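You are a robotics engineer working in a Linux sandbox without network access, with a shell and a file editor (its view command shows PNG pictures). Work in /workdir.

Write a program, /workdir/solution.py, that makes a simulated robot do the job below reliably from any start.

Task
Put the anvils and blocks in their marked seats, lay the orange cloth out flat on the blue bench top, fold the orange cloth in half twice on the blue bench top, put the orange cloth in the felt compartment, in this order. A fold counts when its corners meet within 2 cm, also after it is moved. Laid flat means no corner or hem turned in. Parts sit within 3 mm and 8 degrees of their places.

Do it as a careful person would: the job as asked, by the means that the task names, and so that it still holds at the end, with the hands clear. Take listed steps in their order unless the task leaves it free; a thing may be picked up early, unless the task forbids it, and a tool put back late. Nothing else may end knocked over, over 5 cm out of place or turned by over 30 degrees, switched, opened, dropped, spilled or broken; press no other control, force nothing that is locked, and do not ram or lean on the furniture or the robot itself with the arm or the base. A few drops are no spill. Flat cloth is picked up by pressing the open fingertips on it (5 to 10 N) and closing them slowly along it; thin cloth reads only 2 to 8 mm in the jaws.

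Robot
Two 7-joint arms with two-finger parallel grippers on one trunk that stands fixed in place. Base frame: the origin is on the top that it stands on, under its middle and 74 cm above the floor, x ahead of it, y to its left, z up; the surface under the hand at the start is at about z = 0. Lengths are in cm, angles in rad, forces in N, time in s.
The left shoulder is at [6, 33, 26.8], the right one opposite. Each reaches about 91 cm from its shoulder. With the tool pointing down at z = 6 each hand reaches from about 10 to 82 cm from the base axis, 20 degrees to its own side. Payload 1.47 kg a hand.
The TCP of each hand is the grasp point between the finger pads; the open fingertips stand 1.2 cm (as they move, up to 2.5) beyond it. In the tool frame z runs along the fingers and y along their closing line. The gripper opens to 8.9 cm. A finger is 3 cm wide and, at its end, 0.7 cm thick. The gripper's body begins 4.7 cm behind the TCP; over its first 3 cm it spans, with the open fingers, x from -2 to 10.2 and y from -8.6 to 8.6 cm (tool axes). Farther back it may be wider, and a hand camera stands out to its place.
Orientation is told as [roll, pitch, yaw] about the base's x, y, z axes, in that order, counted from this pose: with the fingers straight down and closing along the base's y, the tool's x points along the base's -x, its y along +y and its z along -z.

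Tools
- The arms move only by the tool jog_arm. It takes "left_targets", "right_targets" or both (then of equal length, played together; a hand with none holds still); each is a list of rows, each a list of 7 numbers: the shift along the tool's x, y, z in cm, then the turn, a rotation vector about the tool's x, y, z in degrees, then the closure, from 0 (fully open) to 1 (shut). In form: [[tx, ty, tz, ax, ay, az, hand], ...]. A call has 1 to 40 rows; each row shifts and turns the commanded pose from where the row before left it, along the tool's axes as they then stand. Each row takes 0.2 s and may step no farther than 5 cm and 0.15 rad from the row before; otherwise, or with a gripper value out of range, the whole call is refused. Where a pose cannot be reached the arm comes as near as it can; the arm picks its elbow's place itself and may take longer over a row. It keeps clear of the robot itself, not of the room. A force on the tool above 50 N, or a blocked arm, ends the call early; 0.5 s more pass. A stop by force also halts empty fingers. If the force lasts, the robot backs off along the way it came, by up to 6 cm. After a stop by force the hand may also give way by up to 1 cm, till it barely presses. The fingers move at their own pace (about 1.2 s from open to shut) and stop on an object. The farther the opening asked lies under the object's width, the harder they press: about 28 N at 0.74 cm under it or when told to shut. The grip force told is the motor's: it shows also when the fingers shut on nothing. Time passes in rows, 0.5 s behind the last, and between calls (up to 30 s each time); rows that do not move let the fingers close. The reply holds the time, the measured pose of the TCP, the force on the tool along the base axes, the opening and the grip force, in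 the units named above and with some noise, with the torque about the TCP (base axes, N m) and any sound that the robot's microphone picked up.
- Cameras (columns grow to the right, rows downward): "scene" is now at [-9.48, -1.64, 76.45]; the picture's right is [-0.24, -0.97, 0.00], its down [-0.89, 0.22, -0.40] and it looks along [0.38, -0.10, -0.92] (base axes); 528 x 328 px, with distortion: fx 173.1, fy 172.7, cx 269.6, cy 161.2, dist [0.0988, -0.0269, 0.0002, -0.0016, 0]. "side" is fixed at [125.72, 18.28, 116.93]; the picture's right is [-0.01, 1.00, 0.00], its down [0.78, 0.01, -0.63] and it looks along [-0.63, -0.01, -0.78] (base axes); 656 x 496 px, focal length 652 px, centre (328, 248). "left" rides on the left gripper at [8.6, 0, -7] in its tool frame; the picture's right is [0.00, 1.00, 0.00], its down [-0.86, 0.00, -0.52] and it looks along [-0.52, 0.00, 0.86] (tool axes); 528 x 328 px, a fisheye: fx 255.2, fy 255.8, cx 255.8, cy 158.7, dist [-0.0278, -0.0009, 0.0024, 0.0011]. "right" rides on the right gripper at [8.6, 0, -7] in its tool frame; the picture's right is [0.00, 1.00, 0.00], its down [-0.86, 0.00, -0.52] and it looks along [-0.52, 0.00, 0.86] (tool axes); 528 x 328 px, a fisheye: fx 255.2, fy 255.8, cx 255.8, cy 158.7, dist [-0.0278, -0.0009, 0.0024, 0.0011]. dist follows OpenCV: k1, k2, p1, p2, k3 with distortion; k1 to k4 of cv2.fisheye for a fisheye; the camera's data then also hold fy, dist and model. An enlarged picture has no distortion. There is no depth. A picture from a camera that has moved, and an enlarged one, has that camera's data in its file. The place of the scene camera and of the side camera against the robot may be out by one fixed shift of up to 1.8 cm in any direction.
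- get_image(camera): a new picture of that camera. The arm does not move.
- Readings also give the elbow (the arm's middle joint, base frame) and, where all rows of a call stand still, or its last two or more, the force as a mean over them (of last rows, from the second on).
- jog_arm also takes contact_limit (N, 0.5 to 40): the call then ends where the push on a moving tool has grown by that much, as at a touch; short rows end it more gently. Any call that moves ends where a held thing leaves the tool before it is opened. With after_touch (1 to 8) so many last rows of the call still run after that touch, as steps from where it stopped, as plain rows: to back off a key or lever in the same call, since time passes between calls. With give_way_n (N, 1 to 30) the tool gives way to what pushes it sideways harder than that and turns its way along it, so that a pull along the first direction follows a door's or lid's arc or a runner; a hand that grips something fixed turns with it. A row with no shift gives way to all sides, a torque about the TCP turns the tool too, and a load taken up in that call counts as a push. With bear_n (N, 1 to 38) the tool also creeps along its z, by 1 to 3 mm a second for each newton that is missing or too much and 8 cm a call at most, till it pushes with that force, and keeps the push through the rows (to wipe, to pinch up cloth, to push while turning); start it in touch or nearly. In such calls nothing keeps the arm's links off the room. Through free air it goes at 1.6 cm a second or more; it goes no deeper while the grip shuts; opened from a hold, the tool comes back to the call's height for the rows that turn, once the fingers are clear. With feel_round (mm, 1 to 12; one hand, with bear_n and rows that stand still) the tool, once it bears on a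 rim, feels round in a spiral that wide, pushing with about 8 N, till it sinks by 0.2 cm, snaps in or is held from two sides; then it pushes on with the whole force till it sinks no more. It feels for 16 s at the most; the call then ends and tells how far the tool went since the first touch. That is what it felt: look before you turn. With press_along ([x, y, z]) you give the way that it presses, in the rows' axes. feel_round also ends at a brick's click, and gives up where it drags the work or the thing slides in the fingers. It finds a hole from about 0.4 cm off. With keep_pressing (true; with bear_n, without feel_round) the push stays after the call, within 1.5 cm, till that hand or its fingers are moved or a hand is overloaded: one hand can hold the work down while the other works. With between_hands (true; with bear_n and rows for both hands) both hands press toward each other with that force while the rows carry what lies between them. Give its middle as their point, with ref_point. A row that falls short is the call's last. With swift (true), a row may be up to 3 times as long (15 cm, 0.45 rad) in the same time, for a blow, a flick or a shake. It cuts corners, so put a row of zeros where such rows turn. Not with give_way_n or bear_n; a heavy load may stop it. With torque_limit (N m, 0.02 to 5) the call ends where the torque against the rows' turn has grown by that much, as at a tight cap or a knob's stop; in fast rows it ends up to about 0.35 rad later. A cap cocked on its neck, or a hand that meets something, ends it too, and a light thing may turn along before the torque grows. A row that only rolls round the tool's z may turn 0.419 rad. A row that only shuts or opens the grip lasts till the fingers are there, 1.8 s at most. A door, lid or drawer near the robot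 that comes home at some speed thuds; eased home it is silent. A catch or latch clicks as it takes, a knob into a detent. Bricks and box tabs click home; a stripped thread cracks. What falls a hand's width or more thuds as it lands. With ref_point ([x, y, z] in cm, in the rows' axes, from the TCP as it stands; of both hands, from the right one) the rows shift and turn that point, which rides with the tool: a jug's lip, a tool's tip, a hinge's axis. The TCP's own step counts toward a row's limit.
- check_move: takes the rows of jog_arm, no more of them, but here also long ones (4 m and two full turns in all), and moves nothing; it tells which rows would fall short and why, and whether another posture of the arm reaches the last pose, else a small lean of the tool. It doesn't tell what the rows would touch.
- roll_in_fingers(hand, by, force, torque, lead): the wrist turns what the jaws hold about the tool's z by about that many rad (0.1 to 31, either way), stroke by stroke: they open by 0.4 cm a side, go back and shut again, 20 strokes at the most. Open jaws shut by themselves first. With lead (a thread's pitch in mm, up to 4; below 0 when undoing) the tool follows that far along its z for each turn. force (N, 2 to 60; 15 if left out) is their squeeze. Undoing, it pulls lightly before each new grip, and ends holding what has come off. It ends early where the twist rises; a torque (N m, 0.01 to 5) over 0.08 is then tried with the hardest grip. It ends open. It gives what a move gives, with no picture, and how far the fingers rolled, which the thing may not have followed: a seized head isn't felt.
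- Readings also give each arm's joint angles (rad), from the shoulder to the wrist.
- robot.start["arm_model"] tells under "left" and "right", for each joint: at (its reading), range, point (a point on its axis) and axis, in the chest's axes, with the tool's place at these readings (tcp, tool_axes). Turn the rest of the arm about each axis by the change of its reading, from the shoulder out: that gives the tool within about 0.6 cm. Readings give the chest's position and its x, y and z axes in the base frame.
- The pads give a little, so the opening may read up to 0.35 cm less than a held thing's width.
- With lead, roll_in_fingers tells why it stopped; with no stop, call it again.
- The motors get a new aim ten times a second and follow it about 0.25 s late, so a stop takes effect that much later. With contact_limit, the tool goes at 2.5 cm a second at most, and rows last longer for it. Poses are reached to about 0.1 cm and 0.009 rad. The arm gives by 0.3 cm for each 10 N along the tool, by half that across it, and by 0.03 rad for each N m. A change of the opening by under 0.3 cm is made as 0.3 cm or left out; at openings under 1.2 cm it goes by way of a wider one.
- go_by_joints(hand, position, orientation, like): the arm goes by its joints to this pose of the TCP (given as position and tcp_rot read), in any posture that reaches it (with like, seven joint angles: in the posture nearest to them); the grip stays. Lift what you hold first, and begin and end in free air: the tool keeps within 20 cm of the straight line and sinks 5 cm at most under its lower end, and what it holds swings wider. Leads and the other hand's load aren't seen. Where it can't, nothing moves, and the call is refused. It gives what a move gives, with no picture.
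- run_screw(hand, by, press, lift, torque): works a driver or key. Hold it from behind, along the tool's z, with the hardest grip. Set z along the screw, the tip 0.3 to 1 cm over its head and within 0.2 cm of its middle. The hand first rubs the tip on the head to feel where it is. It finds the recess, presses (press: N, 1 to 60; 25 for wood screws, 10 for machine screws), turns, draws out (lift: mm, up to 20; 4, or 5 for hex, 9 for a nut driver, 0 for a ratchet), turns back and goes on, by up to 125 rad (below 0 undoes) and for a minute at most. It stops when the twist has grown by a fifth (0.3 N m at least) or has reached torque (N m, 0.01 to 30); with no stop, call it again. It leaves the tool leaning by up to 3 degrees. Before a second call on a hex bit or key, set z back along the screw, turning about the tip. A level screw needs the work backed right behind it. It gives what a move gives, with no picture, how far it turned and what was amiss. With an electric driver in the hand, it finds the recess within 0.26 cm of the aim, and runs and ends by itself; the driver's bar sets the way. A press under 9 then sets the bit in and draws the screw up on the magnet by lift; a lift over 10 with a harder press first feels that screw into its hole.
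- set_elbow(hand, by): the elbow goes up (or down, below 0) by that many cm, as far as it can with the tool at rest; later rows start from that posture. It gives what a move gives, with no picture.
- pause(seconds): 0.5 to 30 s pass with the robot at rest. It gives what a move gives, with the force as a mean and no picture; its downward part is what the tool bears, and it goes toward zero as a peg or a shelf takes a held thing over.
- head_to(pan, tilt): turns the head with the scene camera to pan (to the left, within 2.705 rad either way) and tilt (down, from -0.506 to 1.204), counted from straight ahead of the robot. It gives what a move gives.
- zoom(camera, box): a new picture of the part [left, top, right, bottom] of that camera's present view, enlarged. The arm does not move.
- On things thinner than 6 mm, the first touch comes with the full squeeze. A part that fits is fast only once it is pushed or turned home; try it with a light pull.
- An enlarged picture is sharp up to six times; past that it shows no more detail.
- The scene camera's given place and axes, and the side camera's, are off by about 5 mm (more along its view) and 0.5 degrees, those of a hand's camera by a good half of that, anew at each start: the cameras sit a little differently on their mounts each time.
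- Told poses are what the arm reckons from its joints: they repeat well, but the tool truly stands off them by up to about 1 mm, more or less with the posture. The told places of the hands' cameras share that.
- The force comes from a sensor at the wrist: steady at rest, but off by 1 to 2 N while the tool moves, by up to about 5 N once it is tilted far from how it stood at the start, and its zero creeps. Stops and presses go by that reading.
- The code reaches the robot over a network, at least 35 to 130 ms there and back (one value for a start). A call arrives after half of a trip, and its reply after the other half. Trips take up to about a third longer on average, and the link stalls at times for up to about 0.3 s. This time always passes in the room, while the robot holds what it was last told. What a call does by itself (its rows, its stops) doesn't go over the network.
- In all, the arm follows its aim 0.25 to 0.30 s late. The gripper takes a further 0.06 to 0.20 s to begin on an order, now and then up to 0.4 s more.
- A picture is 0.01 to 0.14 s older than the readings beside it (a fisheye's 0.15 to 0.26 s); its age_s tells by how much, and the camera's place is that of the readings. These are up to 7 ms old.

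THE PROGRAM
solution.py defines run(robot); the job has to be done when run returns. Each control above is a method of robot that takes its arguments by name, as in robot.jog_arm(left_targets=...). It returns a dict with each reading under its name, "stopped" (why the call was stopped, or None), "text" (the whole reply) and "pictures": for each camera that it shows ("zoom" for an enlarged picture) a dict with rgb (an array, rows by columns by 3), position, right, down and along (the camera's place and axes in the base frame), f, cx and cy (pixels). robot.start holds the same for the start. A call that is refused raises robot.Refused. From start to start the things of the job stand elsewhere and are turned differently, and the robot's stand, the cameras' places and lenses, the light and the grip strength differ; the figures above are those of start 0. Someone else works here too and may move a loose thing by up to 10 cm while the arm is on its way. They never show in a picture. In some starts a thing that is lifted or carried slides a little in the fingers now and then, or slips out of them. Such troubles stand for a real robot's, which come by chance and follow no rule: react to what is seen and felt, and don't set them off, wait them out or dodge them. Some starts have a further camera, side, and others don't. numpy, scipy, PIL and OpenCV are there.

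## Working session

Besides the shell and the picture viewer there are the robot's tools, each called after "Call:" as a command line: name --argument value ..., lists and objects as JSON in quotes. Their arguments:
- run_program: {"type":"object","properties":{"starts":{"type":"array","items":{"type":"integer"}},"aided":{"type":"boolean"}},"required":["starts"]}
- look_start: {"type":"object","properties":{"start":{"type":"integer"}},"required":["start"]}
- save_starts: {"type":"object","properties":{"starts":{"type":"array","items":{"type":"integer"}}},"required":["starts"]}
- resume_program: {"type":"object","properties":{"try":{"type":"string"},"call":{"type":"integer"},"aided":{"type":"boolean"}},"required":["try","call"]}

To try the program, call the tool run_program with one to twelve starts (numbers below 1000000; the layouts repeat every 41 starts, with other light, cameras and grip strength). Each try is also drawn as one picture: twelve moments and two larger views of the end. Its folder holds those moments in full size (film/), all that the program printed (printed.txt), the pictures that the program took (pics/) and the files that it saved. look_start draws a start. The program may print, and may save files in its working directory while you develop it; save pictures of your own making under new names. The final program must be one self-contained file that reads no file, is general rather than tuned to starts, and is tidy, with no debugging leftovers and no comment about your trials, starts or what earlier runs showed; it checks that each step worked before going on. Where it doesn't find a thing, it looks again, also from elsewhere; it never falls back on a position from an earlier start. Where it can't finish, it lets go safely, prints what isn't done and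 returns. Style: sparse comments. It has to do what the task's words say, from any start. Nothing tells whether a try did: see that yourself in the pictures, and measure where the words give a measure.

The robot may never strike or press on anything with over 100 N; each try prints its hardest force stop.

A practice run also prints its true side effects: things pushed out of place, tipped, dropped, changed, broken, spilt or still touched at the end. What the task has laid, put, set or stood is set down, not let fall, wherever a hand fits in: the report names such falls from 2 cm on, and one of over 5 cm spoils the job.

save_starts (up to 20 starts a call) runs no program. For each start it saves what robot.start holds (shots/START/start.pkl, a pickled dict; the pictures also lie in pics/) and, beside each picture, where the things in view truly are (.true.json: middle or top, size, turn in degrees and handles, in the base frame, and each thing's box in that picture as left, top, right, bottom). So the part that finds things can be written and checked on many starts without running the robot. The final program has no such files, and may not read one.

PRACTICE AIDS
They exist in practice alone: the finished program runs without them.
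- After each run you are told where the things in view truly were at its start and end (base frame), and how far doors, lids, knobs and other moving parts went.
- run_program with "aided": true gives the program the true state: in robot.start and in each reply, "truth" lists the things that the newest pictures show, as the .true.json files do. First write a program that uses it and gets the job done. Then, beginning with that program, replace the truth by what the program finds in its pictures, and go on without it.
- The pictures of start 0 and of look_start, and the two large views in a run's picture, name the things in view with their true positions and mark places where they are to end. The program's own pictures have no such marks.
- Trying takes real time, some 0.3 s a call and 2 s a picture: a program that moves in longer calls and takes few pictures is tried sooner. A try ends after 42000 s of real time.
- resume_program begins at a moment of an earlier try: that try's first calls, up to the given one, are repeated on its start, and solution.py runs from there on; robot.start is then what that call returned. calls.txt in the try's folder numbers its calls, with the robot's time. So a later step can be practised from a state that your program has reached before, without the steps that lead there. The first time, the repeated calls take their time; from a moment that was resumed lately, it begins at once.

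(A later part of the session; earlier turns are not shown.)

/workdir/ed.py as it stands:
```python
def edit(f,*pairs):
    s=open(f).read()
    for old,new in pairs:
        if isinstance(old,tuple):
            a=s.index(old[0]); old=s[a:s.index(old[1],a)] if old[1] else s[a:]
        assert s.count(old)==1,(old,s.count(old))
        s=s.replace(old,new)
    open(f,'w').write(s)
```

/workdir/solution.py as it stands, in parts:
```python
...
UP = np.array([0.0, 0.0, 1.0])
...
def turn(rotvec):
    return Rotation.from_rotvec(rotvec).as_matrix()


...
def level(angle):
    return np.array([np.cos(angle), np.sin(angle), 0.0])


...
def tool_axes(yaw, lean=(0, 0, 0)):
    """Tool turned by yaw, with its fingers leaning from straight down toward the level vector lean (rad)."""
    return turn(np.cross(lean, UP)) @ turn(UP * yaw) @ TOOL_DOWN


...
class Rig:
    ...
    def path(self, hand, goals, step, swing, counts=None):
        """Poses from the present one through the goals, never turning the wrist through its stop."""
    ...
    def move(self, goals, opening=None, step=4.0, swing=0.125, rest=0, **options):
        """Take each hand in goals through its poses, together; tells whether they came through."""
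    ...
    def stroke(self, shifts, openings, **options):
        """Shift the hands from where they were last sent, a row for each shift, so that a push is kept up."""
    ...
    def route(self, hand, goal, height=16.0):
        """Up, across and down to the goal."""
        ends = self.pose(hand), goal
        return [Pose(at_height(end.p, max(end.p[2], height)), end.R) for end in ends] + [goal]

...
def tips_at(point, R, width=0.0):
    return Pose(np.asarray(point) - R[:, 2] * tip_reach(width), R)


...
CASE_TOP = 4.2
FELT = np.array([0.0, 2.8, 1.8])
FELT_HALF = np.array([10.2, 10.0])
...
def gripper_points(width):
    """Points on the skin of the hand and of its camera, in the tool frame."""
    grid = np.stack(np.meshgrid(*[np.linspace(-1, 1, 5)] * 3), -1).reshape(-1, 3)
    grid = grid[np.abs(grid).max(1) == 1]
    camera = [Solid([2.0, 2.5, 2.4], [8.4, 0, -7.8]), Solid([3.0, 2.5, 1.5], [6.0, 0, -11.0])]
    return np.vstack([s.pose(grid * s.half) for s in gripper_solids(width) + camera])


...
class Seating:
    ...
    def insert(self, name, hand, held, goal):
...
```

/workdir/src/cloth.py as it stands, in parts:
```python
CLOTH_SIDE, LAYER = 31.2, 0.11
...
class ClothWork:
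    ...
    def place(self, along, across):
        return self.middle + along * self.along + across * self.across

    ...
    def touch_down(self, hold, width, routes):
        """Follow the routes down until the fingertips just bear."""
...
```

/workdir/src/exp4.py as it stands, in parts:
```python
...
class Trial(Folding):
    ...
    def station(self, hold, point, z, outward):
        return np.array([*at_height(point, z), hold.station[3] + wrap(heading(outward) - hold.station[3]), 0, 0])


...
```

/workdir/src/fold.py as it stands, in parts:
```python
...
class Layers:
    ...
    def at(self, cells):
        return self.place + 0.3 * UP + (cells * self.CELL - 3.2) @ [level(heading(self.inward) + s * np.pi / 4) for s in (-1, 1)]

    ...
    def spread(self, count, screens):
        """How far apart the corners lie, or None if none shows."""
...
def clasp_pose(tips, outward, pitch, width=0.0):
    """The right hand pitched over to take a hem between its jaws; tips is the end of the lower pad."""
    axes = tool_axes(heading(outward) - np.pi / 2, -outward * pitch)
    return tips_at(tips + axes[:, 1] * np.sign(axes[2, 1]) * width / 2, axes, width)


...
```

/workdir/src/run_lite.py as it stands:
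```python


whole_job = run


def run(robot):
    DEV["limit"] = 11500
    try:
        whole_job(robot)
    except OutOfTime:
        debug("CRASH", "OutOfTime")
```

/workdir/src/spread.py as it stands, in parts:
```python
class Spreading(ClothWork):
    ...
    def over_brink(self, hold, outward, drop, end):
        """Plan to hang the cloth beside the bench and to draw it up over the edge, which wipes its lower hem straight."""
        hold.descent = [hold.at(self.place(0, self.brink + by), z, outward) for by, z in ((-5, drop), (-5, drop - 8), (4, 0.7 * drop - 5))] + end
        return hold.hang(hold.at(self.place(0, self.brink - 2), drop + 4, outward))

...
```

```bash
cd /workdir; cat src/parts.py
```

```text
def shoulder_height(name):
    """The level, in a part's own frame, that is flush with the case's top when it is seated."""
    return CASE_TOP - SEATS[name][2]


def grasps(name):
    """Ways to hold a part: the tool's pose in the part's frame, the width, and the share of its side under the pads."""
    body = SHAPES[name].solids[0]
    low, high = shoulder_height(name), body.pose.p[2] + body.half[2]
    side = np.stack(np.meshgrid(np.linspace(-1, 1, 7) * (0.3 if body.round else 1.3), 0, np.linspace(low, high, 9)), -1)
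    for pitch in np.radians(np.arange(-180, 180, 7.5)):
        R = turn([0, pitch, 0]) @ TOOL_DOWN
        corner = 1.55 * abs(np.sin(pitch))
        for x in np.arange(-1.5, 1.6, 0.3):
            tips = Pose([x, 0, low + corner + 0.14 if abs(pitch) < 1.6 else high - corner - 0.25], R)
            on_pad = tips.inv()(side)
            cover = np.mean((np.abs(on_pad[..., 0]) < 1.45) & (on_pad[..., 2] < 0)) - 0.03 * abs(x)
            if cover > 0.35 and (abs(x) < 0.7 or corner > 0.3):
                for spin in spins(24 if body.round else 4, 2 * np.pi):
                    width = 2 * (body.half[0] if body.round else np.abs(spin[:, 1]) @ body.half)
                    yield Pose(R=spin) @ tips_at(tips.p, R, width), round(width, 1), cover


def awkwardness(R):
    return (np.pi - tilt_of(R)) ** 2 + 2 * min(R[2, 0], 0) ** 2 + 2 * R[2, 1] ** 2


class Seating:
    """Puts the anvils and the blocks in their seats."""

    def __init__(self, site):
        self.site, self.rig = site, site.rig
        self.parts, self.seated, self.doubted, self.failed = {}, {}, {}, []
        self.take_in(site.measure("right", site.views_of_parts))

    def take_in(self, views):
        site, self.views = self.site, views
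        site.views += views[::2]
        site.bench = Bench(site.views, site.case)
        seated = {name: site.case @ pose for name, pose in self.seated.items()}
        self.parts = find_parts(views, site.case, site.bench, list(SHAPES), seated)
        debug("found", self, views)

    def search(self, name, last_seen):
        spots = [self.site.case([u, v, 2]) for u, v in ((1, -12), (20, -14), (-14, -12), (5, 8))]
        for middle in ([] if last_seen is None else [at_height(last_seen + spots[0], 4) / 2]) + spots:
            views = self.site.views_of_parts(middle=middle)
            self.site.refit("right", views)
            self.take_in(views)
            if name in self.parts:
                return
        raise Trouble(f"the {name} was not found")

    def obstacles(self, name):
        others = [s for other, pose in self.parts.items() if other != name for s in SHAPES[other].placed(pose)]
        return CASE.placed(self.site.case) + others

    def note_if_seated(self, name, pose, case):
        local = case.inv() @ pose
        turned = 0 if SHAPES[name] is FLAT_ANVIL else wrap(2 * heading(local.R[:, 0])) / 2
        debug("seat error", name, local.p - SEATS[name], np.degrees([tilt_of(local.R), turned]))
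        if norm(local.p - SEATS[name]) < 0.26 and max(tilt_of(local.R), abs(turned)) < np.radians(5):
            self.seated[name] = local
        return name in self.seated

    def at_rest(self, name, pose):
        """The measured pose, set right by what the part stands in or on."""
        shape, case = SHAPES[name], self.site.case
        upright = turn(UP * heading(pose.R[:, 0]))
        for stand in STANDS:
            place = case(stand.pose([0, 0, stand.half[2] - shoulder_height(name)]))
            if shape is not BLOCK and norm(pose.p - place) < 0.6 and tilt_of(pose.R) < 0.2:
                return Pose(place, upright)
        if shape is BLOCK and tilt_of(pose.R) < 0.08:
            pose = Pose(pose.p, upright)
        rises = [z for z in np.arange(-0.2, 0.45, 0.04) if gap(CASE.placed(case), pose(shape.points) + UP * z) > 0.01]
        return pose.shifted(UP * rises[0]) if rises and rises[0] > -0.2 else pose

    def free_felt(self, name):
        spots = self.site.case(FELT + np.array([[0, 0, 0], [5, 0, 0], [-5, 0, 0], [0, 5, 0]]))
        return max(spots, key=lambda spot: min([7] + [norm(p.p - spot) for n, p in self.parts.items() if n != name]))

    def goals(self, name):
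        """Lists of poses to take the part to, best first: its seat, else the felt, to be gripped anew there."""
        shape, case = SHAPES[name], self.site.case
        ways = {FLAT_ANVIL: 6, VEE_ANVIL: 2, BLOCK: 1}[shape]
        yield [case @ Pose(SEATS[name], spin) for spin in spins(ways, 2 * np.pi)]
        for tilt in (0, 90) if shape is BLOCK else (0, 68, 90):
            if tilt == 0 or np.radians(tilt + 10) < tilt_of(self.parts[name].R):
                R = turn([0, np.radians(tilt), 0])
                yield [Pose(self.free_felt(name) - UP * (shape.points @ R[2]).min(), spin @ R) for spin in spins(8, 2 * np.pi)]

    def options(self, name, goals):
        rig, holds, options = self.rig, [], []
        for grasp, width, cover in grasps(name):
            pick = self.parts[name] @ grasp
            if max(pick.R[2, 2], (goals[0].R @ grasp.R)[2, 2]) < -0.47 and abs(pick.R[2, 1]) < 0.6:
                repeats = sum(norm(pick.p - f.p) < 2 and np.trace(pick.R.T @ f.R) > 2.7 for f in self.failed)
                cost = awkwardness(pick.R) + 1.6 * awkwardness(goals[0].R @ grasp.R) - 1.5 * cover + repeats
                holds.append((cost, grasp, pick, width))
        for cost, grasp, pick, width in sorted(holds, key=lambda hold: hold[0])[:1000]:
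            for goal, hand in product(goals, HANDS):
                place = goal @ grasp
                twists = [rig.wrist_turn(hand, pose) for pose in (pick, place)]
                spans = [norm((pose([0, 0, -25]) - rig.shoulder[hand])[:2]) for pose in (pick, place)]
                if max(map(abs, twists)) < 2.75 and 13 < min(spans) and max(spans) < 72:
                    strain = (0.04 * abs(twists[0] - twists[1]) + 0.2 * sum(max(abs(t) - 2.2, 0) for t in twists)
                              + 0.05 * sum(max(24 - s, s - 64, 0) for s in spans) + 0.5 * (hand == "left"))
                    options.append((cost + strain, hand, pick, place, width, goal))
        return sorted(options, key=lambda option: option[0])

    def plan(self, name):
        """The easiest free way to take the part on: hand, tool pose, width, opening and the part's goal."""
        rig, obstacles, skins, rooms = self.rig, self.obstacles(name) + ROBOT_FEET, {}, {}

        def room(pose, width, rise=0.0):
            if width not in skins:
                skins[width] = gripper_points(width)
            if (pose, width, rise) not in rooms:
                rooms[pose, width, rise] = gap(obstacles, withdrawn(pose, rise)(skins[width]))
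            return rooms[pose, width, rise]

        for goals in self.goals(name):
            options, beyond = self.options(name, goals), []
            for spare, margin in ((2.0, 0.13), (1.2, 0.1), (0.7, 0.03)):
                for cost, hand, pick, place, width, goal in options:
                    if spare > 1 and cost > options[0][0] + 1.6 / spare:
                        break
                    if any(room(pick, width + w, z) < margin for w, z in ((0, 0), (spare + 0.3, 0), (spare / 2, 0), (spare, 1.5))):
                        continue
                    if any(room(place, width + w, z) < m for w, z, m in ((0, 0, 0.03), (1.1, 0, 0.03), (1.1, 0.5, 0.25))):
                        continue
                    if any(h == hand and np.trace(a.T @ pick.R) + np.trace(b.T @ place.R) > 5.75 for h, a, b in beyond):
                        continue
                    rig.park(OTHER[hand])
                    if rig.reaches(hand, rig.route(hand, pick) + [pick.shifted(UP * 7), place.shifted(UP * 4), place]):
                        debug("plan", name, hand, cost, options[0][0], spare, len(options), np.degrees(np.pi - np.array([tilt_of(pick.R), tilt_of(place.R)])), width, self.site.case.inv()(goal.p))
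                        return hand, pick, width, width + spare, goal
                    beyond.append((hand, pick.R, place.R))

    def drag_clear(self, name):
        """Press the shut fingers on a part that is hemmed in, and draw it to where it has more room."""
        rig, pose = self.rig, self.parts[name]
        top = at_height(pose.p, pose(SHAPES[name].points)[:, 2].max())
        walls = [s for s in self.obstacles(name) + ROBOT_FEET if s.pose.p[2] + s.half[2] > pose.p[2]]
        ways = [top + np.outer([0.3, 1.5, 2.5], spin[0]) for spin in spins(16, 2 * np.pi)]
        way = max(ways, key=lambda way: np.min([s.distance(way) for s in walls] + [self.site.bench.depth(way)], 0).sum())
        tools = [tips_at(top, spin @ TOOL_DOWN) for spin in spins(12, 2 * np.pi)]
        tool = max((t for t in tools if abs(rig.wrist_turn("right", t)) < 2.6), key=lambda t: gap(walls, t(gripper_points(0))))
        rig.park("left")
        rig.travel("right", tool.shifted(4 * UP), 0.0)
        rig.move({"right": tool.shifted(-1.2 * UP)}, step=0.3, contact_limit=4)
        debug("drag", name, self.site.case.inv()(way), rig.pose("right").p - tool.p, rig.force("right"))
        if -0.9 < rig.pose("right").p[2] - tool.p[2] < 0.4:
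            rig.move({"right": rig.pose("right").shifted(way[-1] - top)}, step=0.25, bear_n=4)
        self.let_go("right")

    def doubt(self, name):
        """Note a doubt about the part's place; tells whether it has been found at that place before."""
        former, self.doubted[name] = self.doubted.get(name, np.inf), self.parts[name].p
        return norm(former - self.parts[name].p) < 0.4

    def confirm(self, name, hand):
        """Look at the part from close by; it may have been moved since it was found."""
        shape, pose, screens = SHAPES[name], self.parts[name], self.obstacles(name)
        view = self.rig.close_up(hand, pose.p, 4.5)
        seen, agreement = fit_pose([view], shape, pose, screens)
        debug("confirm", name, view, pose, seen, agreement)
        moved = norm(np.cross(seen.p - pose.p, unit(pose.p - view.pose.p))) > 0.5
        if agreement < 0.4 and not self.doubt(name) or agreement < 0.2 or moved:
            raise Trouble(f"the {name} is no longer where it was")
        return self.at_rest(name, fit_pose([view] + self.views, shape, pose, screens, slack=[0.01] + [0.1] * len(self.views))[0])

    def pick_up(self, name, hand, pick, width, opening):
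        """Grip the part; gives its pose in the tool's frame."""
        rig = self.rig
        rig.travel(hand, withdrawn(pick, 5.5), FULL_OPEN - 1)
        pose = self.confirm(name, hand)
        pick = pick.shifted(pose.p - self.parts[name].p)
        self.failed.append(pick)
        rig.move({hand: withdrawn(pick, 4.5)}, opening, rest=2)
        rig.move({hand: pick}, step=0.45, contact_limit=6)
        if norm(rig.pose(hand).p - pick.p) > 0.35:
            raise Trouble(f"the fingers did not get round the {name}")
        rig.grip(hand, width - 1.0, rows=6, rest=2)
        debug("gripped", name, rig.width(hand), width, rig.force(hand))
        if abs(rig.width(hand) - width + 0.15) > 0.4:
            raise Trouble(f"the {name} is not properly in the fingers")
        held = rig.pose(hand).inv() @ pose
        squeezed = (pick.inv() @ self.parts[name]).R[1] if SHAPES[name] is BLOCK else unit(held.R[1] * [1, 1, 0])
        return Pose(held.p * [1, 0, 1], turn(np.cross(held.R @ squeezed, [0, 1, 0])) @ held.R)

    def carry(self, name, hand, held, goal):
        rig, obstacles = self.rig, self.obstacles(name)
        width, here, there = rig.width(hand), rig.pose(hand), goal @ held.inv()
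        points = np.vstack([gripper_points(width), held(SHAPES[name].points)])
        for height in np.arange(max(here.p[2] + 2.8, there.p[2]), 25, 0.5):
            route = [Pose(at_height(end.p, height), end.R) for end in (here, here, there, there)]
            if all(gap(obstacles, pose(points)) > 1.2 for leg in rig.path(hand, route, 1.5, 0.15)[1:] for pose in leg):
                break
        arrived = rig.move({hand: [here.shifted(UP * z) for z in (0.3, 0.9, 1.8)] + route + [there]}, step=2.5, swing=0.11, rest=2)
        if not arrived or rig.width(hand) < width - 0.45:
            raise Trouble(f"the {name} did not stay in the fingers")

    def look_at_seat(self, name, hand, pose):
        """A close picture of the part at its seat, and the case's pose as that picture shows it."""
        view = self.rig.close_up(hand, pose.p, 7.5)
        screens = self.obstacles(name)[len(CASE.solids):] + SHAPES[name].placed(pose)
        case, agreement = fit_pose([view], SEAT_ROW, self.site.case, screens, freedom=np.eye(6)[[0, 1, 2, 5]])
        debug("seat row", name, view, self.site.case, case, agreement)
        return view, case if agreement > 0.55 else None

    def aim(self, name, hand, held, goal):
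        """See how the part sits in the fingers; gives that and the goal, both as the camera has them."""
        shape, tool = SHAPES[name], self.rig.pose(hand)
        pose = tool @ held
        view, case = self.look_at_seat(name, hand, pose)
        if case is None:
            return held, None
        axes = [tool.R[:, 1]] + [pose.R[:, 2]] * (shape is VEE_ANVIL)
        freedom = np.vstack([np.eye(6)[:3], *[np.pad(axis, (3, 0)) for axis in axes]])
        seen, agreement = fit_pose([view], shape, pose, freedom=freedom)
        if agreement < SURE:
            guesses = [Pose(pose.p - UP * drop + tool.R[:, 0] * aside, turn(axes[0] * swing) @ pose.R)
                       for drop in (0, 0.5, 1.0) for aside in (-0.4, 0, 0.4) for swing in (-0.2, 0, 0.2)]
            seen, agreement = max((fit_pose([view], shape, g, freedom=freedom) for g in guesses), key=lambda fit: fit[1])
        debug("in hand", name, view, pose, seen, agreement)
        if agreement < 0.35:
            return held, goal
        return tool.inv() @ seen, case @ self.site.case.inv() @ goal

    def lower(self, hand, target):
        """Straight down until the part bears; gives how far above the target the tool has stopped."""
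        here = self.rig.pose(hand)
        self.rig.move({hand: Pose(at_height(here.p, target.p[2] - 0.25), here.R)}, step=0.25, contact_limit=10)
        debug("lowered", self.rig.pose(hand).p - target.p, self.rig.force(hand), self.rig.width(hand))
        return self.rig.pose(hand).p[2] - target.p[2]

    def ease_in(self, hand, radius):
        """Small circles under a light push, so that the seat's chamfer guides the part in."""
        here = self.rig.pose(hand)
        circles = [here.shifted(level(4 * np.pi * s) * radius - UP * 0.4 * min(2 * s, 1)) for s in np.arange(1, 17) / 16]
        self.rig.move({hand: circles + [here.shifted(-UP * 0.4)]}, rest=2)
        debug("eased", self.rig.pose(hand).p - here.p, self.rig.force(hand))

    def insert(self, name, hand, held, goal):
        rig = self.rig
        depth = shoulder_height(name) - SHAPES[name].foot
        self.carry(name, hand, held, goal.shifted(UP * (depth + 0.9)))
        for attempt in range(3):
            held, seat = self.aim(name, hand, held, goal)
            if seat is None:
                break
            target = seat @ held.inv()
            above = target.shifted(UP * (depth + 0.4))
            correction = norm((above.p - rig.pose(hand).p)[:2]) + 4 * norm(rotvec(above.R.T @ rig.pose(hand).R))
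            rig.move({hand: above}, step=0.5, swing=0.05, rest=3)
            if correction > 0.7 and attempt == 0:
                continue
            left = self.lower(hand, target)
            for radius in (0.14, 0.24):
                if left > 0.3:
                    self.ease_in(hand, radius)
                    left = self.lower(hand, target)
            if not self.holds(hand):
                raise Trouble(f"the {name} did not stay in the fingers")
            if left < 0.45 * depth:
                return
            rig.move({hand: rig.pose(hand).shifted(UP * (depth + 0.8 - left))}, step=0.5, rest=2)
        self.set_down(name, hand, held, Pose(self.free_felt(name) - UP * SHAPES[name].foot, goal.R))
        self.let_go(hand)
        raise Trouble(f"the {name} did not go into its seat")

    def set_down(self, name, hand, held, goal):
        self.carry(name, hand, held, goal.shifted(UP * 1.2))
        self.lower(hand, goal @ held.inv())

    def holds(self, hand):
        return self.rig.width(hand) > self.rig.opening[hand] + 0.4

    def let_go(self, hand):
        rig = self.rig
        if self.holds(hand):
            rig.grip(hand, rig.width(hand) + 1.2, rows=6, rest=2)
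        rig.move({hand: [withdrawn(rig.pose(hand), z) for z in (0.3, 1.0, 4.0)]}, step=1.5, rest=2)

    def transfer(self, name):
        rig = self.rig
        self.parts[name] = self.at_rest(name, self.parts[name])
        plan = self.plan(name)
        if not plan:
            if self.doubt(name):
                self.drag_clear(name)
            raise Trouble(f"there was no free way to grip the {name}")
        hand, pick, width, opening, goal = plan
        final = norm(goal.p - self.site.case(SEATS[name])) < 1
        try:
            held = self.pick_up(name, hand, pick, width, opening)
            (self.insert if final else self.set_down)(name, hand, held, goal)
        except Trouble:
            if self.holds(hand):
                rig.move({hand: Pose(at_height(rig.pose(hand).p, 2), rig.pose(hand).R)}, step=0.4, contact_limit=5)
            raise
        finally:
            self.let_go(hand)
        self.failed.pop()
        self.parts[name] = goal
        if final:
            rig.grip(hand, FULL_OPEN - 1)
            self.check_seat(name, hand, goal)

    def check_seat(self, name, hand, goal):
        """One picture tells little about distance, so a small miss along the line of sight is let pass."""
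        view, case = self.look_at_seat(name, hand, goal)
        if case:
            goal = case @ self.site.case.inv() @ goal
            seen, agreement = fit_pose([view], SHAPES[name], goal, self.obstacles(name))
            debug("seated", name, view, goal, seen, agreement)
            sight = unit(goal.p - view.pose.p)
            if agreement > SURE:
                self.note_if_seated(name, seen.shifted(sight * np.clip((goal.p - seen.p) @ sight, -0.4, 0.4)), case)

    def run(self):
        tries, last_seen = dict.fromkeys(SHAPES, 0), {}
        while len(self.seated) < len(SHAPES):
            name = min((n for n in SHAPES if n not in self.seated), key=lambda n: tries[n] // 3)
            if tries[name] >= 9:
                raise Trouble("not seated: " + ", ".join(n for n in SHAPES if n not in self.seated))
            tries[name] += 1
            try:
                if name not in self.parts:
                    self.search(name, last_seen.get(name))
                if not self.note_if_seated(name, self.parts[name], self.site.case):
                    self.transfer(name)
            except Trouble as trouble:
                print(f"{trouble}; trying again")
                debug("TROUBLE", str(trouble))
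            if name in self.parts and name not in self.seated:
                last_seen[name] = self.parts.pop(name).p


def withdrawn(tool, distance):
    """The tool raised in the plane of its pads."""
    return tool.shifted(unit(UP - tool.R[:, 1] * tool.R[2, 1]) * distance)
```

```bash
cd /workdir; for f in base shapes vision survey parts cloth spread fold main; do cp src/$f.py src/${f}_v14.txt; done; python final.py; python unused.py; awk 'length>130{print FILENAME":"FNR": "length": "$0}' solution.py; sed -n 1,330p solution.py
```

```text
python3.13: No module named pyflakes
2229 lines, longest 152
undefined set()
[(1286, 141), (1438, 137), (1441, 139), (1465, 152), (1565, 144), (1632, 136), (1642, 138), (1669, 147), (1728, 145), (1754, 143), (2043, 141), (2077, 138), (2175, 141)]
solution.py:263: 131:         self.repose(hand, Pose(self.shoulder[hand] + unit(out) * np.clip(norm(out) - 10, 30, 50), tool_axes(heading(out) + np.pi)))
solution.py:830: 133:         points = option(np.dstack([*np.meshgrid(np.linspace(-1.15, 1.15, 47), np.linspace(-1.8, -1.1, 15)), np.full((15, 47), 0.9)]))
solution.py:1069: 131:                     if any(room(pick, width + w, z) < margin for w, z in ((0, 0), (spare + 0.3, 0), (spare / 2, 0), (spare, 1.5))):
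solution.py:1137: 131:         arrived = rig.move({hand: [here.shifted(UP * z) for z in (0.3, 0.9, 1.8)] + route + [there]}, step=2.5, swing=0.11, rest=2)
solution.py:1286: 141:     felt = np.all([np.abs(site.case.inv()(view.on_level(pixels, z)) - FELT)[..., :2] < FELT_HALF - 0.3 for z in (FELT[2], CASE_TOP)], (0, 3))
solution.py:1371: 133:         return self.share > 0.95 and self.is_rectangle(CLOTH_SIDE - 0.4, CLOTH_SIDE - 0.4, 1.4) and not self.faulty_corners(bluntest)
solution.py:1438: 137:         """The tool at the present station with both fingertips down, the outer one lower by dip; for reach it may only lean sideways."""
solution.py:1441: 139:         need = max((lean_to_reach(self.rig.shoulder[hand], mouth + outward * by, 0.7) for by in (0, self.sweep * self.gape / 2)), key=norm)
solution.py:1465: 152:             if np.abs(twists).max() > (2.8 if self.span > 16 else 3.45 if self.span else 2.97) or leans[0] > 0.36 or max(leans) > 0.7 or nearest < 25.5:
solution.py:1565: 144:         ways = {h: [hold.jaws(h, width).shifted(UP * z - share * run_up * level(hold.station[3])) for z, share in slope] for h in hold.pinching}
solution.py:1632: 136:             if height > 13 or any(gap(self.obstacles, tool(gripper_points(6))) < 1 for tool in hold.tools(hold.at(spot, 1.5)).values()):
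solution.py:1642: 138:         self.touch_down(hold, 0, {h: [hold.jaws(h, 0).shifted(way * s - UP * 0.03) for s in (0.75, 0.45, 0.2, 0)] for h in hold.pinching})
solution.py:1669: 147:             self.rig.stroke({h: np.outer(widths * (0.02 + abs(R[2, 1]) / 2), UP) - np.outer(back, R[:, 2]) for h, R in axes.items()}, list(widths))
solution.py:1685: 134:         former = [0.75 * trust for place, trust in self.held if mark == min(outline.marks, key=lambda m: norm(outline.at(m) - place))]
solution.py:1728: 145:         hold.descent = [hold.at(self.place(0, self.brink + by), z, outward) for by, z in ((-5, drop), (-5, drop - 8), (4, 0.7 * drop - 5))] + end
solution.py:1754: 143:         return self.over_brink(hold, outward, CLOTH_SIDE - hold.depth, [hold.at(self.place(0, v), z, outward) for v, z in ((5, 4), (12, 2.5))])
solution.py:1761: 133:             merit = neatness - 0.6 * max(abs(outline.length(*side) - CLOTH_SIDE) - 1.4, 0) - 0.8 * outline.facing(*side) @ self.along
solution.py:1764: 134:                 options.append((max(merit, -1) + 0.01 * merit - (0.3 * hold.side + 0.9 * self.was_held(outline, side)) * tries, hold))
solution.py:1818: 133:                     doubled, opened, hold = 0, 0, self.first_feasible(self.single_holds(outline, outline.marks if stuck < 6 else []))
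solution.py:1933: 135:                 "right": tips_at(tips - along * apart, tool_axes(station[3] + np.pi - slant, level(station[3] + slant) * CARRY_PITCH))}
solution.py:1937: 134:         return [np.array([*far([self.inset - 0.6, -short, z]), heading(far.R[:, 0]), self.TURNED * share]) for short, z, share in way]
solution.py:2006: 131:         self.carry(hold, [hold.at(hem - outward * (short + by), z, outward) for by, z in ((6.5, 10.5), (1.5, 4.5), (0, 2.1))], 2.2)
solution.py:2011: 131:         """Make sure that the corners meet; each hand's stack is given by its place, its diagonal and the sides to view it from."""
solution.py:2014: 132:             goals = {h: camera_pose(stacks[h][0], 18, heading(self.way(sight)), slant) for h, (sight, slant) in zip(stacks, sights)}
solution.py:2043: 141:         rig.move({"left": [Pose(start.p + at_height(shift * s, -0.15), turn(UP * spin * s) @ start.R) for s in shares]}, swing=0.149, rest=1)
solution.py:2077: 138:             shift = inward * ((self.place(0, self.brink - 0.7) - tips - 1.55 * np.cross(back, UP)) @ self.across) / (inward @ self.across)
solution.py:2175: 141:                     rig.move({"right": rig.route("right", clasp_pose(self.place(-8, -5) + 2 * UP, back, 0.45), self.last_seen[2])}, step=2.5)
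"""Seats the anvils and blocks, then spreads the orange cloth, folds it twice and lays it in the felt compartment.

Lengths are in cm, angles in rad and forces in N; places are in the base frame unless said otherwise.
"""
from itertools import combinations, product

import cv2
import numpy as np
from scipy import ndimage
from scipy.optimize import least_squares
from scipy.spatial.transform import Rotation

HANDS = ("left", "right")
OTHER = {"left": "right", "right": "left"}
SIDE = {"left": 1, "right": -1}
UP = np.array([0.0, 0.0, 1.0])
TOOL_DOWN = np.diag([-1.0, 1.0, -1.0])
CAMERA_AT = np.array([8.6, 0.0, -7.0])
CAMERA_TILT = np.radians(31.1)
FULL_OPEN = 8.9


class Trouble(Exception):
    """A step did not work out."""


def unit(v):
    v = np.asarray(v, float)
    return v / np.maximum(np.linalg.norm(v, axis=-1, keepdims=True), 1e-12)


def norm(v):
    return np.linalg.norm(v, axis=-1)


def turn(rotvec):
    return Rotation.from_rotvec(rotvec).as_matrix()


def rotvec(R):
    return Rotation.from_matrix(R).as_rotvec()


def heading(v):
    return np.arctan2(v[1], v[0])


def level(angle):
    return np.array([np.cos(angle), np.sin(angle), 0.0])


def wrap(angle):
    return (angle + np.pi) % (2 * np.pi) - np.pi


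def at_height(p, z):
    return np.array([p[0], p[1], z], float)


class Pose:
    def __init__(self, p=(0, 0, 0), R=np.eye(3)):
        self.p, self.R = np.array(p, float), np.array(R, float)

    def __call__(self, points):
        return np.asarray(points, float) @ self.R.T + self.p

    def __matmul__(self, other):
        return Pose(self(other.p), self.R @ other.R)

    def inv(self):
        return Pose(-self.R.T @ self.p, self.R.T)

    def shifted(self, by):
        return Pose(self.p + by, self.R)


def tip_reach(width):
    """How far the fingertips stand beyond the TCP; they swing on 5.5 cm links."""
    return np.sqrt(5.5 ** 2 - (3.55 - (FULL_OPEN - width) / 2) ** 2) - 3.0


def tool_axes(yaw, lean=(0, 0, 0)):
    """Tool turned by yaw, with its fingers leaning from straight down toward the level vector lean (rad)."""
    return turn(np.cross(lean, UP)) @ turn(UP * yaw) @ TOOL_DOWN


def tool_yaw(R):
    return np.arctan2(-R[1, 0] - R[0, 1], R[1, 1] - R[0, 0])


def tool_lean(R):
    return unit(at_height(R[:, 2], 0)) * (np.pi - tilt_of(R))


def tilt_of(R):
    return np.arccos(np.clip(R[2, 2], -1, 1))


class View:
    """A picture with its camera."""

    def __init__(self, picture, mount=Pose(), fingers=(), gain=1.0):
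        self.rgb, self.fingers = picture["rgb"], fingers
        self.tint(gain)
        axes = np.array([picture["right"], picture["down"], picture["along"]], float).T
        self.told = Pose(picture["position"], Rotation.from_matrix(axes).as_matrix())
        self.pose = self.told @ mount
        self.f = np.array([picture["f"], picture.get("fy", picture["f"])], float)
        self.centre = np.array([picture["cx"], picture["cy"]], float)
        self.size = np.array(self.rgb.shape[1::-1])
        self.lens = None
        if picture.get("model"):
            k = picture["dist"]
            if picture["model"] == "fisheye":
                a = np.linspace(0, 1.5, 400)
                self.lens = np.tan(a), a * (1 + k[0] * a ** 2 + k[1] * a ** 4 + k[2] * a ** 6 + k[3] * a ** 8)
            else:
                r = np.linspace(0, 1.9, 400)
                self.lens = r, np.maximum.accumulate(r * (1 + k[0] * r ** 2 + k[1] * r ** 4 + k[4] * r ** 6))

    def tint(self, gain):
        self.rgb, self.tone = np.uint8(np.minimum(self.rgb * gain + 0.5, 255)), None

    def project(self, points):
        q = (np.asarray(points, float) - self.pose.p) @ self.pose.R
        xy = q[..., :2] / np.maximum(q[..., 2:], 1e-3)
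        if self.lens:
            r = np.maximum(norm(xy), 1e-9)
            xy = xy * (np.interp(r, *self.lens, right=50) / r)[..., None]
        return xy * self.f + self.centre

    def rays(self, pixels):
        xy = (np.asarray(pixels, float) - self.centre) / self.f
        if self.lens:
            r = np.maximum(norm(xy), 1e-9)
            xy = xy * (np.interp(r, *self.lens[::-1]) / r)[..., None]
        return unit(np.concatenate([xy, np.ones_like(xy[..., :1])], -1) @ self.pose.R.T)

    def on_level(self, pixels, z):
        d = self.rays(pixels)
        return self.pose.p + d * (z - self.pose.p[2]) / np.minimum(d[..., 2:], -1e-3)

    def inside(self, pixels, margin=0):
        return np.all((pixels >= margin) & (pixels <= self.size - 1 - margin), -1)


class Rig:
    """The two arms and their cameras, moved by poses in the base frame."""

    def __init__(self, robot):
        self.robot = robot
        self.state = dict(robot.start)
        self.opening = {h: self.width(h) if self.state[h + "_finger_force"] < 5 else 0.0 for h in HANDS}
        self.mount = dict.fromkeys((*HANDS, "scene"), Pose())
        self.gain = dict.fromkeys(self.mount, 1.0)
        self.shoulder = {"left": np.array([6, 33, 26.8]), "right": np.array([6, -33, 26.8])}
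        self.lens = {}

    def note(self, reply):
        self.state.update(reply)
        return reply

    def pose(self, hand):
        R = Rotation.from_euler("xyz", self.state[hand + "_tcp_rot"]).as_matrix() @ TOOL_DOWN
        return Pose(self.state[hand + "_position"], R)

    def width(self, hand):
        return self.state[hand + "_width"]

    def force(self, hand):
        return np.array(self.state[hand + "_ft_force"], float)

    def fingers(self):
        return [solid.placed(self.pose(h)) for h in HANDS for solid in gripper_solids(self.width(h))]

    def last_joint(self, hand):
        return self.state[hand + "_joint angles"][6] * SIDE[hand]

    def wrist_turn(self, hand, pose):
        """The tool's yaw counted from the middle of the last joint's range."""
        return wrap(tool_yaw(pose.R) - heading(pose([0, 0, -25]) - self.shoulder[hand]) - np.pi)

    def path(self, hand, goals, step, swing, counts=None):
        """Poses from the present one through the goals, never turning the wrist through its stop."""
        start = self.pose(hand)
        twist = self.last_joint(hand) + wrap(self.wrist_turn(hand, start) - self.last_joint(hand))
        legs = []
        for i, goal in enumerate(goals):
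            yaw0, lean0, lean1 = tool_yaw(start.R), tool_lean(start.R), tool_lean(goal.R)
            spin = wrap(tool_yaw(goal.R) - yaw0)
            change = self.wrist_turn(hand, goal) - twist
            if abs(spin) > 0.3 or norm(goal.p - start.p) > 15:
                spin = change + wrap(spin - change)
            twist += spin + wrap(change - spin)
            n = counts[i] if counts else int(max(1, np.ceil(norm(goal.p - start.p) / step),
                                                 np.ceil(np.hypot(spin, 1.3 * norm(lean1 - lean0)) / swing)))
            legs.append([Pose(start.p + (goal.p - start.p) * s, tool_axes(yaw0 + spin * s, lean0 + (lean1 - lean0) * s))
                         for s in np.arange(1, n + 1) / n])
            start = goal
        return legs

    def rows(self, start, poses, openings):
        out = []
        for pose, opening in zip(poses, openings):
            step = start.inv() @ pose
            closure = float(np.clip(1 - opening / FULL_OPEN, 0, 1))
            out.append([*step.p.tolist(), *np.degrees(rotvec(step.R)).tolist(), closure])
            start = pose
        return out

    def jog(self, rows, **options):
        for i in range(0, len(next(iter(rows.values()))), 40):
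            reply = self.note(self.robot.jog_arm(**{h + "_targets": r[i:i + 40] for h, r in rows.items()}, **options))
            if reply["stopped"] or "out of reach" in reply["text"]:
                return False
        return True

    def move(self, goals, opening=None, step=4.0, swing=0.125, rest=0, **options):
        """Take each hand in goals through its poses, together; tells whether they came through."""
        goals = {h: [g] if isinstance(g, Pose) else list(g) for h, g in goals.items()}
        counts = np.max([[len(leg) for leg in self.path(h, g, step, swing)] for h, g in goals.items()], 0).tolist()
        rows = {}
        for h, g in goals.items():
            poses = sum(self.path(h, g, step, swing, counts), []) + g[-1:] * rest
            self.opening[h] = self.opening[h] if opening is None else opening
            rows[h] = self.rows(self.pose(h), poses, [self.opening[h]] * len(poses))
        return self.jog(rows, **options)

    def stroke(self, shifts, openings, **options):
        """Shift the hands from where they were last sent, a row for each shift, so that a push is kept up."""
        rows = {}
        for h, way in shifts.items():
            widths = openings[h] if isinstance(openings, dict) else openings
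            rows[h] = self.rows(self.pose(h), [self.pose(h).shifted(by) for by in way], widths)
            self.opening[h] = widths[-1]
        return self.jog(rows, **options)

    def route(self, hand, goal, height=16.0):
        """Up, across and down to the goal."""
        ends = self.pose(hand), goal
        return [Pose(at_height(end.p, max(end.p[2], height)), end.R) for end in ends] + [goal]

    def travel(self, hand, goal, opening=None):
        if self.move({hand: self.route(hand, goal)}, opening, rest=2):
            return
        if not self.state["stopped"]:
            self.unbend(hand)
        if not self.move({hand: self.route(hand, goal, 22)}, opening, rest=2):
            raise Trouble(f"the {hand} hand was stopped on its way")

    def repose(self, hand, pose):
        """Go to the pose by the joints, into the posture with the elbow up."""
        like = [-SIDE[hand] * heading(pose.p - self.shoulder[hand]), 0.3, 0, 2, 0, 1.2, SIDE[hand] * self.wrist_turn(hand, pose)]
        try:
            self.note(self.robot.go_by_joints(hand=hand, position=pose.p.tolist(), like=list(map(float, like)),
                                              orientation=Rotation.from_matrix(pose.R @ TOOL_DOWN).as_euler("xyz").tolist()))
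        except self.robot.Refused as refusal:
            print(refusal)

    def unbend(self, hand):
        """Bring an arm that has run out of reach back to an easy place."""
        out = at_height(self.pose(hand).p - self.shoulder[hand], 0)
        self.repose(hand, Pose(self.shoulder[hand] + unit(out) * np.clip(norm(out) - 10, 30, 50), tool_axes(heading(out) + np.pi)))

    def park(self, hand):
        outward = 0.7 * SIDE[hand]
        place = self.shoulder[hand] + 30 * level(outward) + 2 * UP
        if norm(self.pose(hand).p - place) > 3:
            self.travel(hand, Pose(place, tool_axes(outward + np.pi + np.clip(self.last_joint(hand), -2.4, 2.4))))

    def reaches(self, hand, goals):
        poses = sum(self.path(hand, goals, 12.0, 0.5), [])
        try:
            reply = self.robot.check_move(**{hand + "_targets": self.rows(self.pose(hand), poses, [4.0] * len(poses))})
        except self.robot.Refused:
            return False
        return "fall short" not in reply["text"]

    def grip(self, hand, opening, rows=1, rest=0):
        openings = np.linspace(self.opening[hand], opening, rows + 1)[1:].tolist() + [opening] * rest
        return self.stroke({hand: np.zeros((len(openings), 3))}, openings)

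    def picture(self, camera):
        picture = self.note(self.robot.get_image(camera=camera))["pictures"][camera]
        view = View(picture, self.mount[camera], self.fingers(), self.gain[camera])
        if camera in HANDS:
            self.lens[camera] = View(picture)
            self.lens[camera].pose = self.pose(camera).inv() @ view.told
        return view

    def close_up(self, hand, point, radius):
        """An enlarged picture of a ball round the point."""
        if hand not in self.lens:
            self.picture(hand)
        lens = self.lens[hand]
        q = self.pose(hand).inv()(point)
        half = min(lens.f[0] * np.arctan(radius / norm(q - lens.pose.p)), lens.size[1] / 2 - 1)
        middle = np.clip(lens.project(q), half, lens.size - 1 - half)
        box = np.round([*(middle - half), *(middle + half)]).astype(int).tolist()
        picture = self.note(self.robot.zoom(camera=hand, box=box))["pictures"]["zoom"]
        return View(picture, self.mount[hand], self.fingers(), self.gain[hand])


def camera_pose(target, distance, yaw, slant=0.0):
    """Tool pose whose camera looks at target, heading yaw, slant rad up from straight down."""
    R = tool_axes(yaw, level(yaw) * (slant - CAMERA_TILT))
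    sight = level(yaw) * np.sin(slant) - UP * np.cos(slant)
    return Pose(np.asarray(target) - sight * distance - R @ CAMERA_AT, R)


def tips_at(point, R, width=0.0):
    return Pose(np.asarray(point) - R[:, 2] * tip_reach(width), R)


class Solid:
    """A box, or a cylinder along its z, given by its half sizes."""

    def __init__(self, half, pose, round_=False):
        self.half, self.round = np.array(half, float), round_
        self.pose = pose if isinstance(pose, Pose) else Pose(pose)

    def placed(self, pose):
        return Solid(self.half, pose @ self.pose, self.round)

    def distance(self, points):
        q = (points - self.pose.p) @ self.pose.R
        if self.round:
            d = np.stack([norm(q[..., :2]), np.abs(q[..., 2])], -1) - self.half[1:]
        else:
            d = np.abs(q) - self.half
```

```bash
cd /workdir; cp solution.py /tmp/before.py; cat > /tmp/e2.py <<'EOF'
import sys; sys.path.insert(0,'/workdir')
from ed import edit
def brk(f,*specs):
    s=open(f).read()
    for before,after,col in specs:
        old=before+' '+after
        assert s.count(old)==1,(old,s.count(old))
        i=s.index(old); start=s.rfind('\n',0,i)+1
        line=s[start:s.index('\n',i)]
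        indent=col if isinstance(col,int) else line.index(col)+len(col)
        s=s.replace(old,before+'\n'+' '*indent+after)
    open(f,'w').write(s)
brk('src/cloth.py',
 ('< FELT_HALF - 0.3','for z in (FELT[2], CASE_TOP)]','felt = np.all(['),
 ('outward * by, 0.7)','for by in (0, self.sweep','need = max(('),
 ('run_up * level(hold.station[3])) for z, share in slope]','for h in hold.pinching}','ways = {'),
 ('for s in (0.75, 0.45, 0.2, 0)]','for h in hold.pinching})','self.touch_down(hold, 0, {'),
 ('- np.outer(back, R[:, 2])','for h, R in axes.items()}','self.rig.stroke({'),
 ('tool(gripper_points(6))) < 1','for tool in hold.tools','height > 13 or any('))
edit('src/cloth.py',
 ('"""The tool at the present station with both fingertips down, the outer one lower by dip; for reach it may only lean sideways."""',
  '"""The tool at the present station with both fingertips down, the outer one lower by dip; it leans only sideways."""'),
 ('''            if np.abs(twists).max() > (2.8 if self.span > 16 else 3.45 if self.span else 2.97) or leans[0] > 0.36 or max(leans) > 0.7 or nearest < 25.5:''',
  '''            if (np.abs(twists).max() > (2.8 if self.span > 16 else 3.45 if self.span else 2.97)
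                    or leans[0] > 0.36 or max(leans) > 0.7 or nearest < 25.5):'''))
brk('src/spread.py',
 ('self.place(0, self.brink + by), z, outward)','for by, z in ((-5, drop)','hold.descent = ['),
 ('outward, CLOTH_SIDE - hold.depth,','[hold.at(self.place(0, v), z, outward)','self.over_brink('),
 ('for place, trust in self.held','if mark == min','former = ['))
brk('src/fold.py',
 ('turn(UP * spin * s) @ start.R) for s in shares]},','swing=0.149','rig.move('),
 ('tips_at(tips - along * apart,','tool_axes(station[3] + np.pi - slant','"right": tips_at('),
 ('self.TURNED * share])','for short, z, share in way','return ['))
edit('src/fold.py',
 ('''            shift = inward * ((self.place(0, self.brink - 0.7) - tips - 1.55 * np.cross(back, UP)) @ self.across) / (inward @ self.across)''',
  '''            to_go = (self.place(0, self.brink - 0.7) - tips - 1.55 * np.cross(back, UP)) @ self.across
            shift = inward * to_go / (inward @ self.across)'''),
 ('''                    rig.move({"right": rig.route("right", clasp_pose(self.place(-8, -5) + 2 * UP, back, 0.45), self.last_seen[2])}, step=2.5)''',
  '''                    on_bench = clasp_pose(self.place(-8, -5) + 2 * UP, back, 0.45)
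                    rig.move({"right": rig.route("right", on_bench, self.last_seen[2])}, step=2.5)'''),
 ('''"""Make sure that the corners meet; each hand's stack is given by its place, its diagonal and the sides to view it from."""''',
  '''"""Make sure that the corners meet; a hand's stack is its place, its diagonal and the sides to view it from."""'''))
EOF
python /tmp/e2.py && python final.py && python unused.py && python - <<'EOF'
import ast,difflib
a,b=(ast.unparse(ast.parse(open(f).read())).split('\n') for f in ('/tmp/before.py','/workdir/solution.py'))
print('\n'.join(l[:220] for l in difflib.unified_diff(a,b,lineterm='',n=0)))
EOF
grep -n "truth\|open(\|pickle\|debug\|traceback" solution.py; for f in base shapes vision survey parts cloth spread fold main; do cp src/$f.py src/${f}_v14.txt; done; cp solution.py final_v14.py
```

```text
python3.13: No module named pyflakes
2244 lines, longest 134
undefined set()
[]
--- 
+++ 
@@ -1329 +1329 @@
-        """The tool at the present station with both fingertips down, the outer one lower by dip; for reach it may only lean sideways."""
+        """The tool at the present station with both fingertips down, the outer one lower by dip; it leans only sideways."""
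@@ -1888 +1888 @@
-        """Make sure that the corners meet; each hand's stack is given by its place, its diagonal and the sides to view it from."""
+        """Make sure that the corners meet; a hand's stack is its place, its diagonal and the sides to view it from."""
@@ -1954 +1954,2 @@
-            shift = inward * ((self.place(0, self.brink - 0.7) - tips - 1.55 * np.cross(back, UP)) @ self.across) / (inward @ self.across)
+            to_go = (self.place(0, self.brink - 0.7) - tips - 1.55 * np.cross(back, UP)) @ self.across
+            shift = inward * to_go / (inward @ self.across)
@@ -2047 +2048,2 @@
-                    rig.move({'right': rig.route('right', clasp_pose(self.place(-8, -5) + 2 * UP, back, 0.45), self.last_seen[2])}, step=2.5)
+                    on_bench = clasp_pose(self.place(-8, -5) + 2 * UP, back, 0.45)
+                    rig.move({'right': rig.route('right', on_bench, self.last_seen[2])}, step=2.5)
```

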